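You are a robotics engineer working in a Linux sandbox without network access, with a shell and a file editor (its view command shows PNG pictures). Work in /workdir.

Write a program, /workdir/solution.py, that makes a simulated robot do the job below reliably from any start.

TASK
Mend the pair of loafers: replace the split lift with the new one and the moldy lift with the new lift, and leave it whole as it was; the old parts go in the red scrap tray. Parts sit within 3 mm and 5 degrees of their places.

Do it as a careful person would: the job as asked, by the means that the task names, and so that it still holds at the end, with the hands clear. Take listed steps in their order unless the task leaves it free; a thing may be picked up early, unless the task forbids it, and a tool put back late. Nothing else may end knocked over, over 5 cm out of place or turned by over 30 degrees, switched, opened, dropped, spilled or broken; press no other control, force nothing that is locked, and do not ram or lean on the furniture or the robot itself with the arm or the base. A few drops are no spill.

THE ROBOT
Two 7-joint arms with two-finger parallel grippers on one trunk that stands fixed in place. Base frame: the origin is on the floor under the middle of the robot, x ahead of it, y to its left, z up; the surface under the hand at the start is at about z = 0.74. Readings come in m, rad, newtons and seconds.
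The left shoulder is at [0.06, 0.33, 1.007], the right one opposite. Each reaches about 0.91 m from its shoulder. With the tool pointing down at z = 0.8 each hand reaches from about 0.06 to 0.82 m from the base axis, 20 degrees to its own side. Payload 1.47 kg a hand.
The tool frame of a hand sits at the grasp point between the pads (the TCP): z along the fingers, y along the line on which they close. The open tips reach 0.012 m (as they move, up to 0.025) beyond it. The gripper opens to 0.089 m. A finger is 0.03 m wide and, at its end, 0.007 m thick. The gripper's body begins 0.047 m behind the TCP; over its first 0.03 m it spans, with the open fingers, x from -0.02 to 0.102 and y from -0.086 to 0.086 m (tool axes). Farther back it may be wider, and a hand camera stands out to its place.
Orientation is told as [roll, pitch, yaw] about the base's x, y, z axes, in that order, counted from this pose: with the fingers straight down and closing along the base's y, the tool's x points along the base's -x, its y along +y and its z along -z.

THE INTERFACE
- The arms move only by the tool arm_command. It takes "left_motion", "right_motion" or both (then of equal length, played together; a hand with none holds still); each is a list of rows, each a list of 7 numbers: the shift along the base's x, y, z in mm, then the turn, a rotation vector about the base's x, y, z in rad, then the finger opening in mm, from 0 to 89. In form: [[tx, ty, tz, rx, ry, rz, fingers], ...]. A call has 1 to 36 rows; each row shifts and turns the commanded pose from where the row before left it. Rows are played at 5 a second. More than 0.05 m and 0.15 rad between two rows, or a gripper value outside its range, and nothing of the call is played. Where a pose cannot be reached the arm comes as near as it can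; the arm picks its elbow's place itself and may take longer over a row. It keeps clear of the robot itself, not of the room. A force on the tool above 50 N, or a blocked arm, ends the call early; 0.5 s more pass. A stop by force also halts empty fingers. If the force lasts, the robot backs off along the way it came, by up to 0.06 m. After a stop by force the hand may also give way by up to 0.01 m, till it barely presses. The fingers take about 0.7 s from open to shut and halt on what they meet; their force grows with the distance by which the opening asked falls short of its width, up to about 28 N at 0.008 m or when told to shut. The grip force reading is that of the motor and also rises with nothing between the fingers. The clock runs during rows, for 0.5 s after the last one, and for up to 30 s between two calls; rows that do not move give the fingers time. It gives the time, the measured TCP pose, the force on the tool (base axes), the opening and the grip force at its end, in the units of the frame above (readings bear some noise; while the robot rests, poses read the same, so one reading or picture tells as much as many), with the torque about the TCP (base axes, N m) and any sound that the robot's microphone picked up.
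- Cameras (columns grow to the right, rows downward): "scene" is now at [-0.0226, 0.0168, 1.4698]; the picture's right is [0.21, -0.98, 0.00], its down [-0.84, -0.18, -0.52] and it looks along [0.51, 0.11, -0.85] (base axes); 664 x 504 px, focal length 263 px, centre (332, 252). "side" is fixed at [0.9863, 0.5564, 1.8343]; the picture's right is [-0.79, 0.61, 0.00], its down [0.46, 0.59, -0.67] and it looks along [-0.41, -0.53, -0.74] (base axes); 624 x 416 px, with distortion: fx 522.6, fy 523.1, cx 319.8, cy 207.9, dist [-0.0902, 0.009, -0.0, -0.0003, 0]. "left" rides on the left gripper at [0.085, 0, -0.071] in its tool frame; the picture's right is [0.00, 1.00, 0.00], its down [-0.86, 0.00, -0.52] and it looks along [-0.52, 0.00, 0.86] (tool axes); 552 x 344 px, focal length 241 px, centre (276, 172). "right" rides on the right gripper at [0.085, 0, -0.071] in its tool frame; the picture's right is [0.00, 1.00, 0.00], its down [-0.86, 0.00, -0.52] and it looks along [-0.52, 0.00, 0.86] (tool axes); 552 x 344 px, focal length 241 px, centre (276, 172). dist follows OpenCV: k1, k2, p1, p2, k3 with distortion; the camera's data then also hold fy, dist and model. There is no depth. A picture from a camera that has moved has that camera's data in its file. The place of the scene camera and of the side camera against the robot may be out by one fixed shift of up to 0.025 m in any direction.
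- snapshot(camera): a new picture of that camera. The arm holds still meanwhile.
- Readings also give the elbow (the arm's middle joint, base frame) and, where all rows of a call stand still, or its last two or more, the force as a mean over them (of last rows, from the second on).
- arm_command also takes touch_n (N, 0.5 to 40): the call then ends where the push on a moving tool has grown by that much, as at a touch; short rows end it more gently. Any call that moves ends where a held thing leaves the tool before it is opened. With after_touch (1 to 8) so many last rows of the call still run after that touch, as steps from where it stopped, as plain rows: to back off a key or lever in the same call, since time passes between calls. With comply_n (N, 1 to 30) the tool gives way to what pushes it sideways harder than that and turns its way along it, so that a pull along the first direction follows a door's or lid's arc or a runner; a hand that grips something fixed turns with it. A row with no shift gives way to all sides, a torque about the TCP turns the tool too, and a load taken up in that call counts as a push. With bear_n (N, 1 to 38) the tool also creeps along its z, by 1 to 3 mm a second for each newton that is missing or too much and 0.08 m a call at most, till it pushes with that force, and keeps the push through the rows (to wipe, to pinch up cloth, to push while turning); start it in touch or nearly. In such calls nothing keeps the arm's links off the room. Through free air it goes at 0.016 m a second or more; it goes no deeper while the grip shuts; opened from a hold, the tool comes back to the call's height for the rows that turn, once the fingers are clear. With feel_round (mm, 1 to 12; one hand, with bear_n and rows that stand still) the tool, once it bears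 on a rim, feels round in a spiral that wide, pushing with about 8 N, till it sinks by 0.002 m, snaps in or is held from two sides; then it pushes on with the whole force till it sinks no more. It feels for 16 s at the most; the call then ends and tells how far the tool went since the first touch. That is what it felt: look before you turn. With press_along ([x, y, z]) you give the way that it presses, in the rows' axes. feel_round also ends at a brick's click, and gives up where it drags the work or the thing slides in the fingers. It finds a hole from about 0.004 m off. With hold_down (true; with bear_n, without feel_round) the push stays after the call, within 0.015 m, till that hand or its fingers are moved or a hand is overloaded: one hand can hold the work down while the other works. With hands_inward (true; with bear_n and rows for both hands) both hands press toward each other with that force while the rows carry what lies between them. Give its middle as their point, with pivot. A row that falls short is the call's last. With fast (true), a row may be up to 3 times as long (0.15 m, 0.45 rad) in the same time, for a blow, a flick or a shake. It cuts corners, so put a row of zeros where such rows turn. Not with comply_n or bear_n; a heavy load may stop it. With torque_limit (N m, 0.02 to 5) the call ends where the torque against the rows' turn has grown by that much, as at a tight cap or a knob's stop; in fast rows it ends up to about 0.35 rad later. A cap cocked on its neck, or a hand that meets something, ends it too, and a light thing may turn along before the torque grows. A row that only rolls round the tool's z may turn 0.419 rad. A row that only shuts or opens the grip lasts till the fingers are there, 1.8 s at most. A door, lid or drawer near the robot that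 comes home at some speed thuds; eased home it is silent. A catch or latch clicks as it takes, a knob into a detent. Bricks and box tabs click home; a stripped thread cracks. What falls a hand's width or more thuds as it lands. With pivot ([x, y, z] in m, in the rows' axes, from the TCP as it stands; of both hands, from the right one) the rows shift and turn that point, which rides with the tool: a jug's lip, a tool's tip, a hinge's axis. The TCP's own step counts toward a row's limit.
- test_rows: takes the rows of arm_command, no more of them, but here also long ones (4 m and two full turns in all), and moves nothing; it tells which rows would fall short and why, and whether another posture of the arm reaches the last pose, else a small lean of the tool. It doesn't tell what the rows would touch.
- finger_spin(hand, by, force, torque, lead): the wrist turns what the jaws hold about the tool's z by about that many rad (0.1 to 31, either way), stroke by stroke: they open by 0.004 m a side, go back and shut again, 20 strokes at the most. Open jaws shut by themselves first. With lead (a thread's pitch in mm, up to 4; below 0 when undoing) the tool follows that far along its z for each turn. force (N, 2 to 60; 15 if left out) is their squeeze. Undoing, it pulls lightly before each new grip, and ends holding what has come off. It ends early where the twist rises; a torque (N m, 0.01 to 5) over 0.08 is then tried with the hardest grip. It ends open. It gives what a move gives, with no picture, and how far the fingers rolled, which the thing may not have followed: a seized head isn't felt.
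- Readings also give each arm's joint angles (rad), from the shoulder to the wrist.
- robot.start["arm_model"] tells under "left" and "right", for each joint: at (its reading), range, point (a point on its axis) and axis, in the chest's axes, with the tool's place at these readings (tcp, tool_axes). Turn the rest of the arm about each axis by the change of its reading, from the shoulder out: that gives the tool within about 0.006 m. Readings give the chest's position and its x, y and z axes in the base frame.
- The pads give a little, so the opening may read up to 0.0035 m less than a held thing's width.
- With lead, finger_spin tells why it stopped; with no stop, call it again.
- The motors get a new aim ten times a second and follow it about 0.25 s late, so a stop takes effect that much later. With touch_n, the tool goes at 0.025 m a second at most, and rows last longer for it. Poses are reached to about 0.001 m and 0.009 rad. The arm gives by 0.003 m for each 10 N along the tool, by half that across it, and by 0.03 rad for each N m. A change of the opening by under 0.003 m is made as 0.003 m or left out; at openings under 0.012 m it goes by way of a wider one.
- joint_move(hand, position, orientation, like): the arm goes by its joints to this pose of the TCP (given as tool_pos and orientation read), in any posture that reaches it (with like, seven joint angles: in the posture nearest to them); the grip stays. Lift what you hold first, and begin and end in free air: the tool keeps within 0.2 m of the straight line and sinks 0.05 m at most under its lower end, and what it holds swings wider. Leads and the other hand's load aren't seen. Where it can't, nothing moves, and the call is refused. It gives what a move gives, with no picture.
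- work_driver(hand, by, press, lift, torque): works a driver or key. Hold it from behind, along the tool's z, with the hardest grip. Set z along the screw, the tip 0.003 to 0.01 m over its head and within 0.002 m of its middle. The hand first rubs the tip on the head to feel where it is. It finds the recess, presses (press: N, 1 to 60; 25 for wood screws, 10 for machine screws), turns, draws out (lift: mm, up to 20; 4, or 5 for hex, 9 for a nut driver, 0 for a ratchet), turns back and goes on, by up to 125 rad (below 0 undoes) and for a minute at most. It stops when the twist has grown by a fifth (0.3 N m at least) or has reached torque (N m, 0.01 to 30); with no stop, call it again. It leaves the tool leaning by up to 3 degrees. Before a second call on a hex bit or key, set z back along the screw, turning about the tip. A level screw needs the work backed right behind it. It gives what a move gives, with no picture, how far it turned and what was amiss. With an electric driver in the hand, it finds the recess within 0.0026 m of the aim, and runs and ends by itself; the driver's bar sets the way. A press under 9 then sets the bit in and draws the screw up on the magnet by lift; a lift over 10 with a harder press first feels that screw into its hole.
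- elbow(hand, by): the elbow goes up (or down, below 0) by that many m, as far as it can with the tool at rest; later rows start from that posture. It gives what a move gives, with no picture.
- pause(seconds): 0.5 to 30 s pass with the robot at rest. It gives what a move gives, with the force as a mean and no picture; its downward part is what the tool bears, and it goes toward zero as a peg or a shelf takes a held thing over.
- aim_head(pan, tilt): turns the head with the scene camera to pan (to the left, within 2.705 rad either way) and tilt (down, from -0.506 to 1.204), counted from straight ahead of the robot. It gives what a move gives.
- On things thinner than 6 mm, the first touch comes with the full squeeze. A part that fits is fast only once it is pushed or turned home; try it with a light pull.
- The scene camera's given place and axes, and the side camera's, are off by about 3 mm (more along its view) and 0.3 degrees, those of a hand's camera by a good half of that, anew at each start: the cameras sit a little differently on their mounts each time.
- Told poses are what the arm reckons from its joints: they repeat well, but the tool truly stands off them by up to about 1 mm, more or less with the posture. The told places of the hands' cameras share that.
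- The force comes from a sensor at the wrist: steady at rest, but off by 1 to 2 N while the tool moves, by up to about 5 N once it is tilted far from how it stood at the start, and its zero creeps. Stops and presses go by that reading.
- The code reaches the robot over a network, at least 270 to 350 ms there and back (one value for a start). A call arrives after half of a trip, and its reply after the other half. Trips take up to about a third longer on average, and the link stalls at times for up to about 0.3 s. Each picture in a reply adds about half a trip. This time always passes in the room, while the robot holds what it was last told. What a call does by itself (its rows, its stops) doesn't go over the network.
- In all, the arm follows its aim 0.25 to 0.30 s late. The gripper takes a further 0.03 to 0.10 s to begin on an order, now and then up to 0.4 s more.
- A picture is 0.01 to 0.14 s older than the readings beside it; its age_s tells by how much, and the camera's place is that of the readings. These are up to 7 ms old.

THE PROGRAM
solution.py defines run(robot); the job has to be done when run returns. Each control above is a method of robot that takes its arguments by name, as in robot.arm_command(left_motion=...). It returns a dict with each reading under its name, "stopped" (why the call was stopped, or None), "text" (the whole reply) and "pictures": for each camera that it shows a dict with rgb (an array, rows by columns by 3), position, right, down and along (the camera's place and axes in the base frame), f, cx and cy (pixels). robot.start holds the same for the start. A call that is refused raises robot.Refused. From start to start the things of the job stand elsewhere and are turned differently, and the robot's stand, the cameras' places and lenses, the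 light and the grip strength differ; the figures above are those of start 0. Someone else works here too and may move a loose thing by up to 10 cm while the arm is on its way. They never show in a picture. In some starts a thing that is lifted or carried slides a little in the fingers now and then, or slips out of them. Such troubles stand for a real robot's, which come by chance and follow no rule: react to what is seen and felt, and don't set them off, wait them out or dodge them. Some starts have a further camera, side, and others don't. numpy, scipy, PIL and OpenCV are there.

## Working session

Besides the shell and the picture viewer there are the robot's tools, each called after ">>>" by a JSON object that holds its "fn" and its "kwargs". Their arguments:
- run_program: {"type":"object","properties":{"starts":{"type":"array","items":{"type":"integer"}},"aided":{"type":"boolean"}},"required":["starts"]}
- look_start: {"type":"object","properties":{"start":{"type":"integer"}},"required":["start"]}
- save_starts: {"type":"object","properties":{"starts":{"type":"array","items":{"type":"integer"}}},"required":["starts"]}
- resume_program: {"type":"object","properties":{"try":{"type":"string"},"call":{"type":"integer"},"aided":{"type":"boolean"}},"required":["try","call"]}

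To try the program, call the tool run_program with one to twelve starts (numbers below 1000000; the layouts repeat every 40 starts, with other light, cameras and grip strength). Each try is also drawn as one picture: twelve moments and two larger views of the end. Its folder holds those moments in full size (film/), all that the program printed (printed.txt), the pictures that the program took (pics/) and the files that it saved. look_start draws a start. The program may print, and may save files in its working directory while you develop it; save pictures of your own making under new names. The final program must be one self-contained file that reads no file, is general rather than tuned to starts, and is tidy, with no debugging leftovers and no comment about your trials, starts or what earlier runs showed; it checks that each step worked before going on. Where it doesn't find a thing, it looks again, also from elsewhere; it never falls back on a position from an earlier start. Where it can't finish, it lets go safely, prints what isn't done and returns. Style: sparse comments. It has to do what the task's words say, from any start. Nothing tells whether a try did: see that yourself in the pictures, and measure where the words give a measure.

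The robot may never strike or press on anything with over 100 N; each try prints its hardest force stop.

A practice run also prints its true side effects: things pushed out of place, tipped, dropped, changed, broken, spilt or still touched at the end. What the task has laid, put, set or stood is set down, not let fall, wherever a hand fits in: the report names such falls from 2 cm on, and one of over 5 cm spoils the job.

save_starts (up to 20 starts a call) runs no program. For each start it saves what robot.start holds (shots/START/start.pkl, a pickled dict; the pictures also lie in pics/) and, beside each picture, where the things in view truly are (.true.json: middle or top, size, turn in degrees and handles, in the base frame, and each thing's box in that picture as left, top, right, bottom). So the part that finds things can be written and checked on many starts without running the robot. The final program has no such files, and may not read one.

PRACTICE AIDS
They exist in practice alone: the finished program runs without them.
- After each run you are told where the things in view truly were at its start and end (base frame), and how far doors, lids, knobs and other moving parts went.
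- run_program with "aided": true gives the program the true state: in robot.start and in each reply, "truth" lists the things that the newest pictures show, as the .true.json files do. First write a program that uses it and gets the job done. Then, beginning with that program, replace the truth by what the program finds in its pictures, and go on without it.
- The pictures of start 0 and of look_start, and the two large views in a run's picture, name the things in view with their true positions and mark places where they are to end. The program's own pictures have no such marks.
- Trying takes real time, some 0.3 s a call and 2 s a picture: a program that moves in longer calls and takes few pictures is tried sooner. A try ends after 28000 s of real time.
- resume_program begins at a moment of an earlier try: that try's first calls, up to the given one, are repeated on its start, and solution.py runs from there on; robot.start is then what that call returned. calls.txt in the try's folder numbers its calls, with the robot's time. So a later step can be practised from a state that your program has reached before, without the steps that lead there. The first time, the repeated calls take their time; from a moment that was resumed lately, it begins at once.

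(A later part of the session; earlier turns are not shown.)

```bash
cd /workdir; ls runs/032_start754/pics | wc -l; ls runs/032_start754/pics | head -200 | tr '\n' ' '
```

```text
554
000_left.json 000_left.png 000_right.json 000_right.png 000_scene.json 000_scene.png 000_side.json 000_side.png 005_left.json 005_left.png 007_left.json 007_left.png 010_left.json 010_left.png 012_left.json 012_left.png 015_left.json 015_left.png 017_left.json 017_left.png 019_left.json 019_left.png 022_left.json 022_left.png 027_right.json 027_right.png 031_right.json 031_right.png 036_right.json 036_right.png 043_right.json 043_right.png 053_right.json 053_right.png 058_right.json 058_right.png 065_right.json 065_right.png 076_right.json 076_right.png 081_right.json 081_right.png 088_right.json 088_right.png 095_right.json 095_right.png 099_right.json 099_right.png 102_right.json 102_right.png 107_right.json 107_right.png 111_right.json 111_right.png 122_right.json 122_right.png 126_right.json 126_right.png 130_right.json 130_right.png 136_right.json 136_right.png 141_right.json 141_right.png 147_right.json 147_right.png 150_right.json 150_right.png 155_right.json 155_right.png 160_right.json 160_right.png 166_right.json 166_right.png 172_right.json 172_right.png 175_right.json 175_right.png 179_right.json 179_right.png 185_right.json 185_right.png 190_right.json 190_right.png 208_left.json 208_left.png 214_left.json 214_left.png 224_left.json 224_left.png 227_left.json 227_left.png 230_left.json 230_left.png 232_left.json 232_left.png 234_left.json 234_left.png 236_left.json 236_left.png 238_left.json 238_left.png 240_left.json 240_left.png 244_left.json 244_left.png 248_left.json 248_left.png 253_left.json 253_left.png 263_left.json 263_left.png 267_left.json 267_left.png 273_left.json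 273_left.png 279_left.json 279_left.png 291_right.json 291_right.png 293_right.json 293_right.png 296_right.json 296_right.png 298_right.json 298_right.png 300_right.json 300_right.png 302_right.json 302_right.png 304_right.json 304_right.png 309_right.json 309_right.png 312_right.json 312_right.png 316_right.json 316_right.png 328_left.json 328_left.png 331_left.json 331_left.png 333_left.json 333_left.png 335_left.json 335_left.png 337_left.json 337_left.png 339_left.json 339_left.png 341_left.json 341_left.png 344_left.json 344_left.png 347_left.json 347_left.png 350_left.json 350_left.png 354_left.json 354_left.png 360_left.json 360_left.png 365_left.json 365_left.png 370_left.json 370_left.png 373_left.json 373_left.png 378_left.json 378_left.png 383_left.json 383_left.png 388_left.json 388_left.png 393_left.json 393_left.png 396_left.json 396_left.png 401_left.json 401_left.png 405_left.json 405_left.png 414_left.json 414_left.png 418_left.json 418_left.png 422_left.json 422_left.png 427_left.json 427_left.png 441_left.json 441_left.png 443_left.json 443_left.png 445_left.json 445_left.png 447_left.json 447_left.png 449_left.json 449_left.png 
```

```bash
cd /workdir && python3 - <<'E'
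from PIL import Image, ImageDraw
fs=['04_241s','05_382s','06_529s','07_764s','08_941s','11_1711s']
W=Image.new('RGB',(3*480,2*400))
for i,f in enumerate(fs):
    im=Image.open(f'runs/032_start754/film/{f}.png').crop((240,150,432,310)).resize((480,400),Image.LANCZOS)
    ImageDraw.Draw(im).text((4,4),f,fill=(255,255,0))
    W.paste(im,((i%3)*480,(i//3)*400))
W.save('/tmp/f754.png')
import glob,os
ps=sorted(glob.glob('runs/032_start754/pics/*.png'))
sel=[p for p in ps if 200<=int(os.path.basename(p)[:3])<=345]
print(len(sel))
W=Image.new('RGB',(5*368,7*230))
for i,p in enumerate(sel[:35]):
    im=Image.open(p).resize((368,230))
    ImageDraw.Draw(im).text((4,4),os.path.basename(p),fill=(255,255,0))
    W.paste(im,((i%5)*368,(i//5)*230))
W.save('/tmp/p754.png')
E
```

```text
35
```

View /tmp/f754.png

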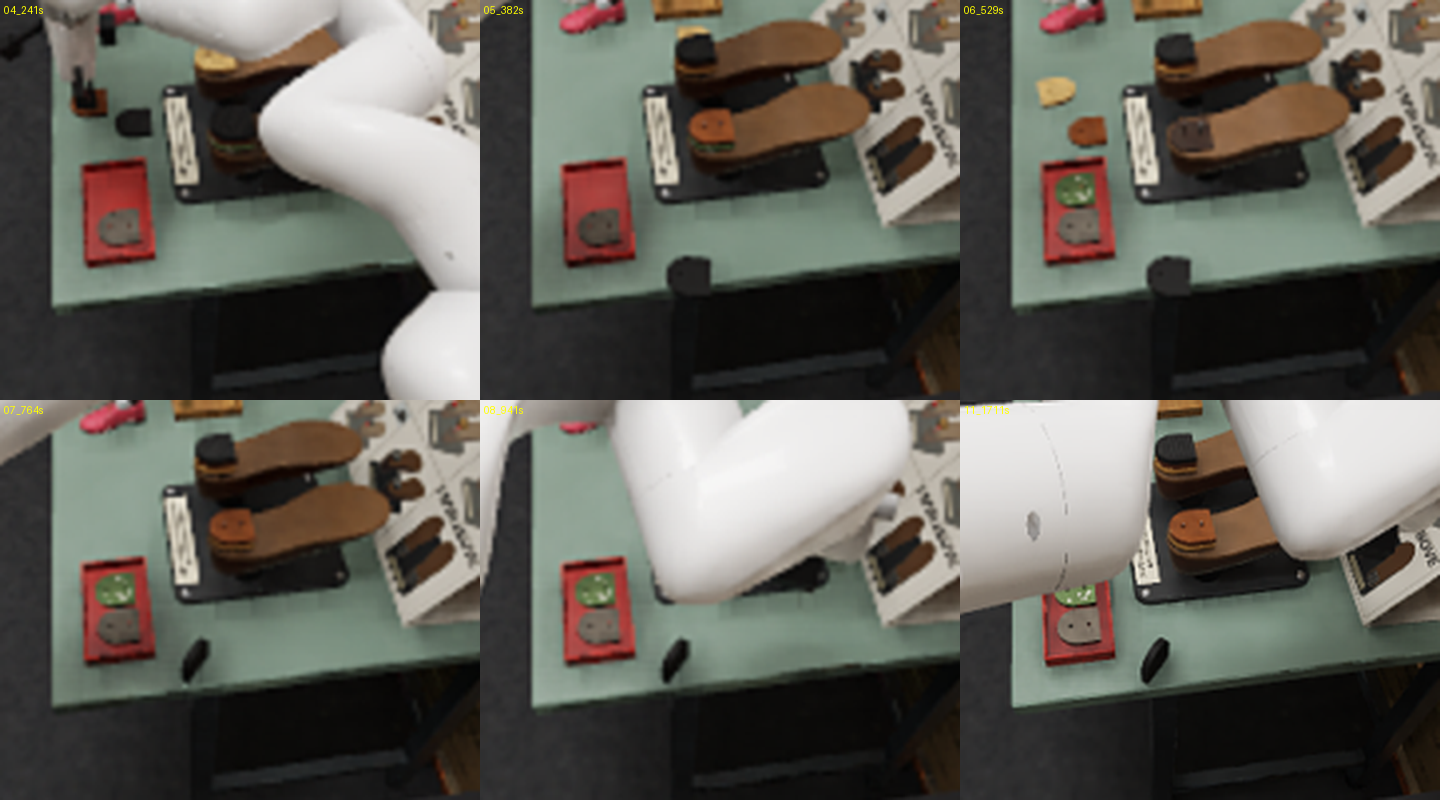

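View /tmp/p754.png

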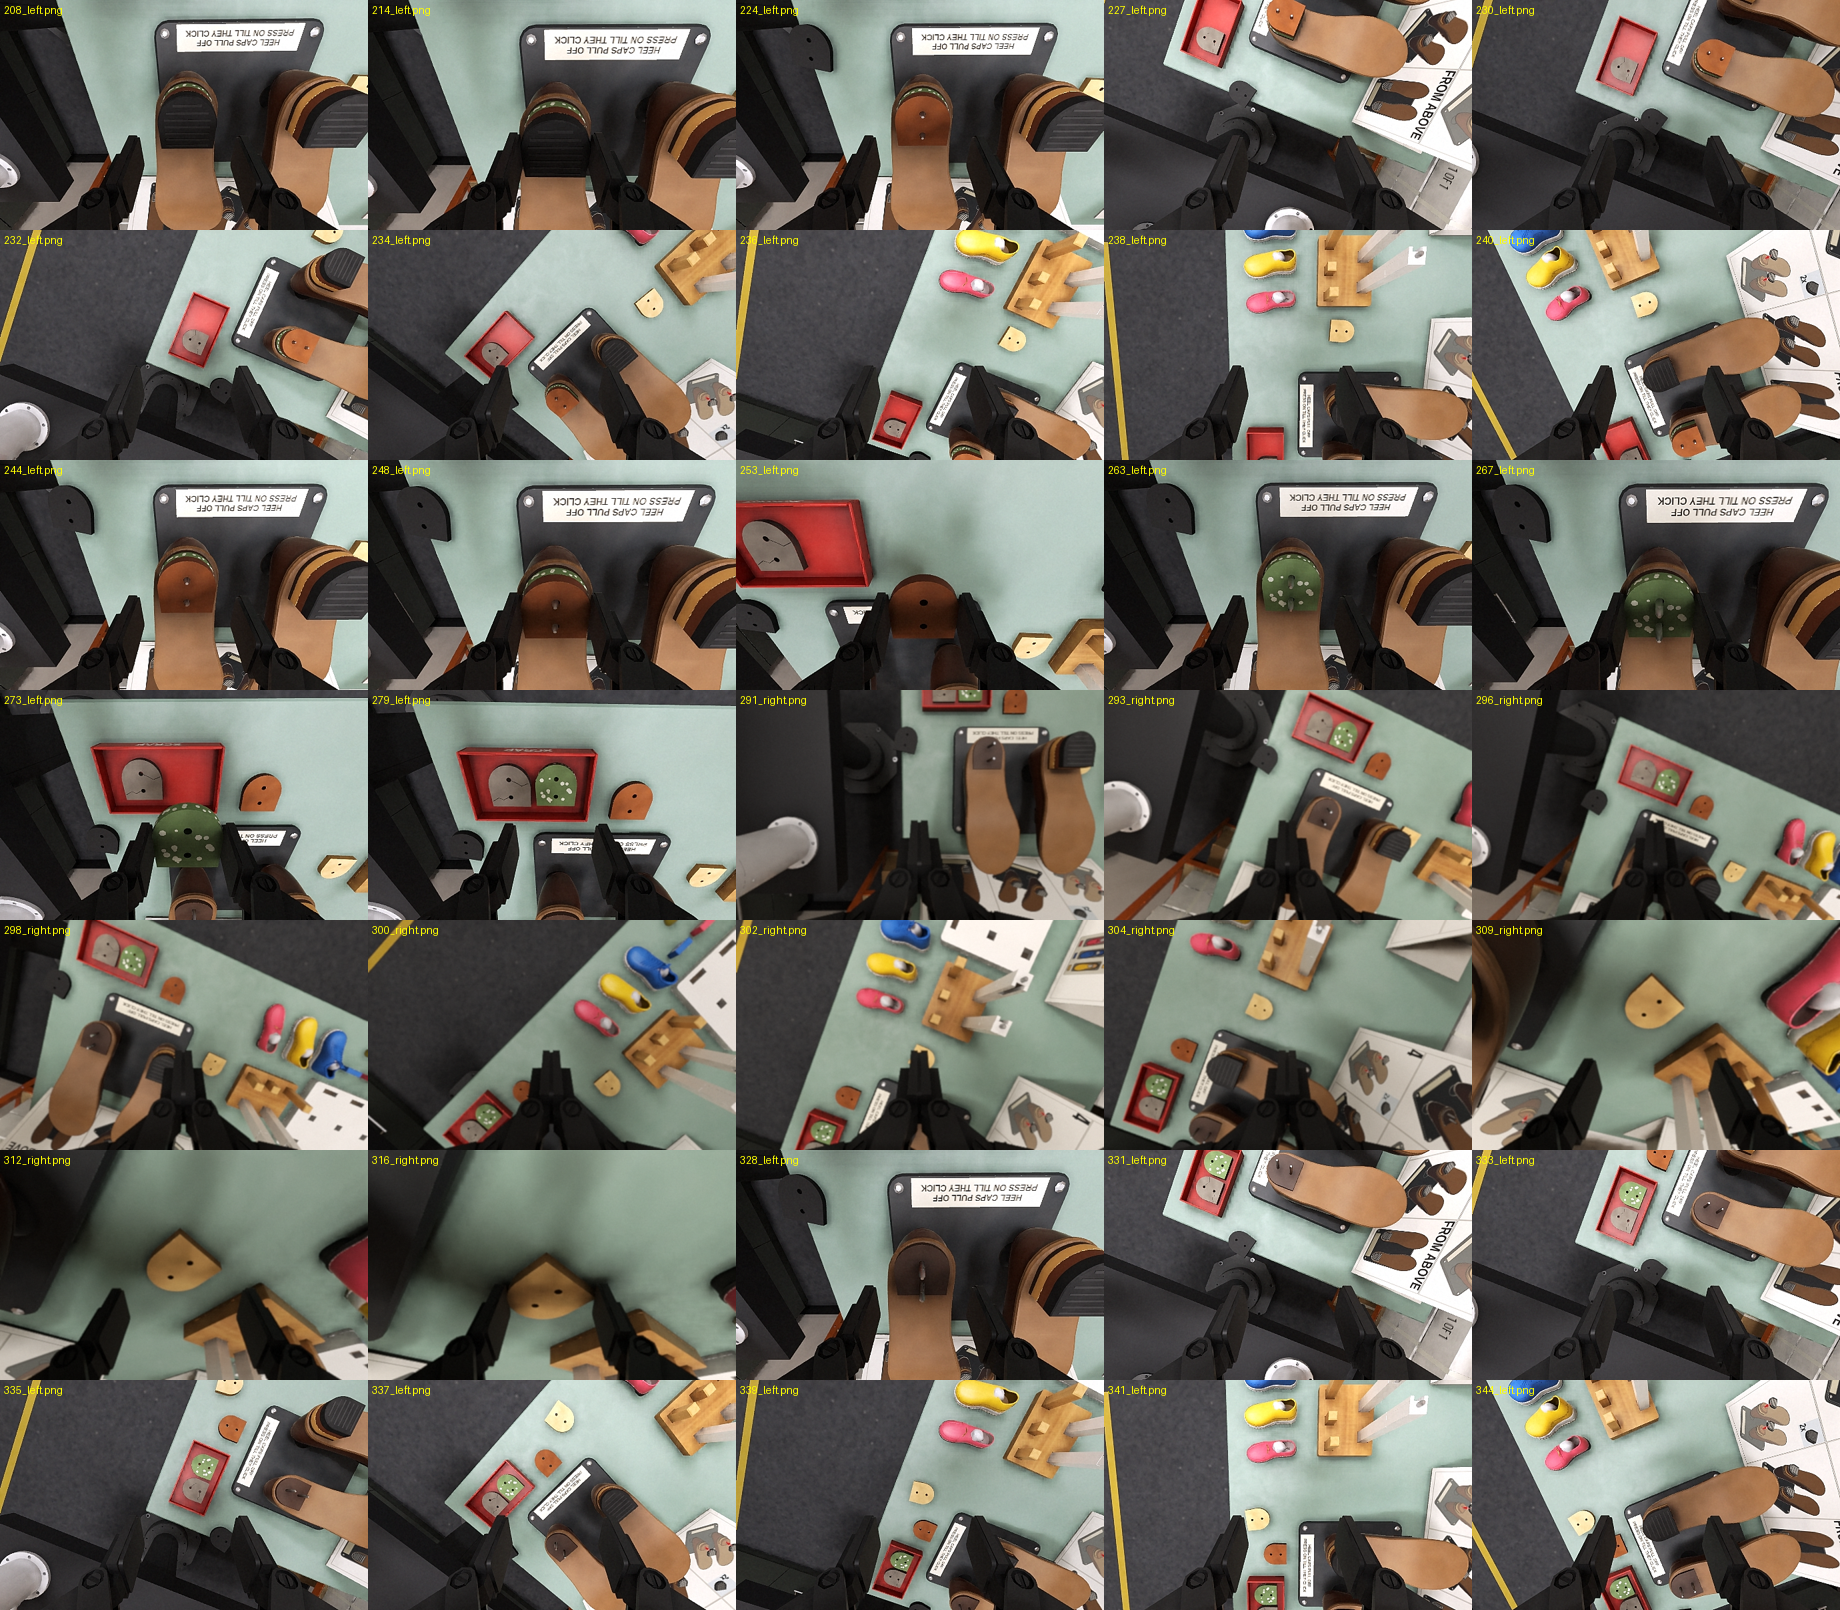

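```bash
cd /workdir && python3 - <<'E'
from PIL import Image, ImageDraw
import glob,os
ps=sorted(glob.glob('runs/032_start754/pics/*.png'))
sel=[p for p in ps if 395<=int(os.path.basename(p)[:3])<=480]
print(len(sel))
W=Image.new('RGB',(5*368,6*230))
for i,p in enumerate(sel[:30]):
    im=Image.open(p).resize((368,230))
    ImageDraw.Draw(im).text((4,4),os.path.basename(p),fill=(255,255,0))
    W.paste(im,((i%5)*368,(i//5)*230))
W.save('/tmp/p754b.png')
E
sed -n 355,425p runs/032_start754/calls.txt | tr '\n' ';'
```

```text
26
355 657.9 s snapshot;356 659.5 s arm_command;357 661.4 s arm_command;358 662.7 s joint_move;359 663.1 s snapshot;360 664.6 s arm_command;361 669.2 s arm_command;362 671.1 s arm_command;363 672.6 s arm_command;364 674.6 s arm_command;365 676.3 s arm_command;366 682.6 s joint_move;367 684.7 s arm_command;368 685.1 s snapshot;369 686.5 s arm_command;370 689.6 s arm_command;371 689.9 s snapshot;372 691.4 s arm_command;373 693.7 s arm_command;374 695.6 s arm_command;375 696.0 s snapshot;376 697.6 s arm_command;377 699.7 s arm_command;378 701.9 s joint_move;379 704.1 s joint_move;380 704.4 s snapshot;381 706.0 s arm_command;382 710.2 s arm_command;383 712.1 s arm_command;384 713.6 s arm_command;385 716.4 s arm_command;386 718.2 s arm_command;387 721.2 s joint_move;388 725.1 s arm_command;389 728.6 s arm_command;390 729.9 s arm_command;391 732.1 s arm_command;392 734.6 s joint_move;393 734.9 s snapshot;394 737.5 s joint_move;395 737.8 s snapshot;396 739.3 s joint_move;397 739.6 s snapshot;398 742.2 s joint_move;399 742.6 s snapshot;400 744.6 s joint_move;401 744.9 s snapshot;402 746.5 s joint_move;403 746.9 s snapshot;404 748.5 s joint_move;405 748.9 s snapshot;406 763.5 s joint_move;407 763.9 s snapshot;408 765.5 s joint_move;409 765.9 s snapshot;410 769.1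 s joint_move;411 769.5 s snapshot;412 771.5 s joint_move;413 771.9 s snapshot;414 774.0 s joint_move;415 774.3 s snapshot;416 776.0 s joint_move;417 776.3 s snapshot;418 802.5 s joint_move;419 802.9 s snapshot;420 804.6 s joint_move;421 805.0 s snapshot;422 807.2 s joint_move;423 807.5 s snapshot;424 810.8 s joint_move;425 811.2 s snapshot;
```

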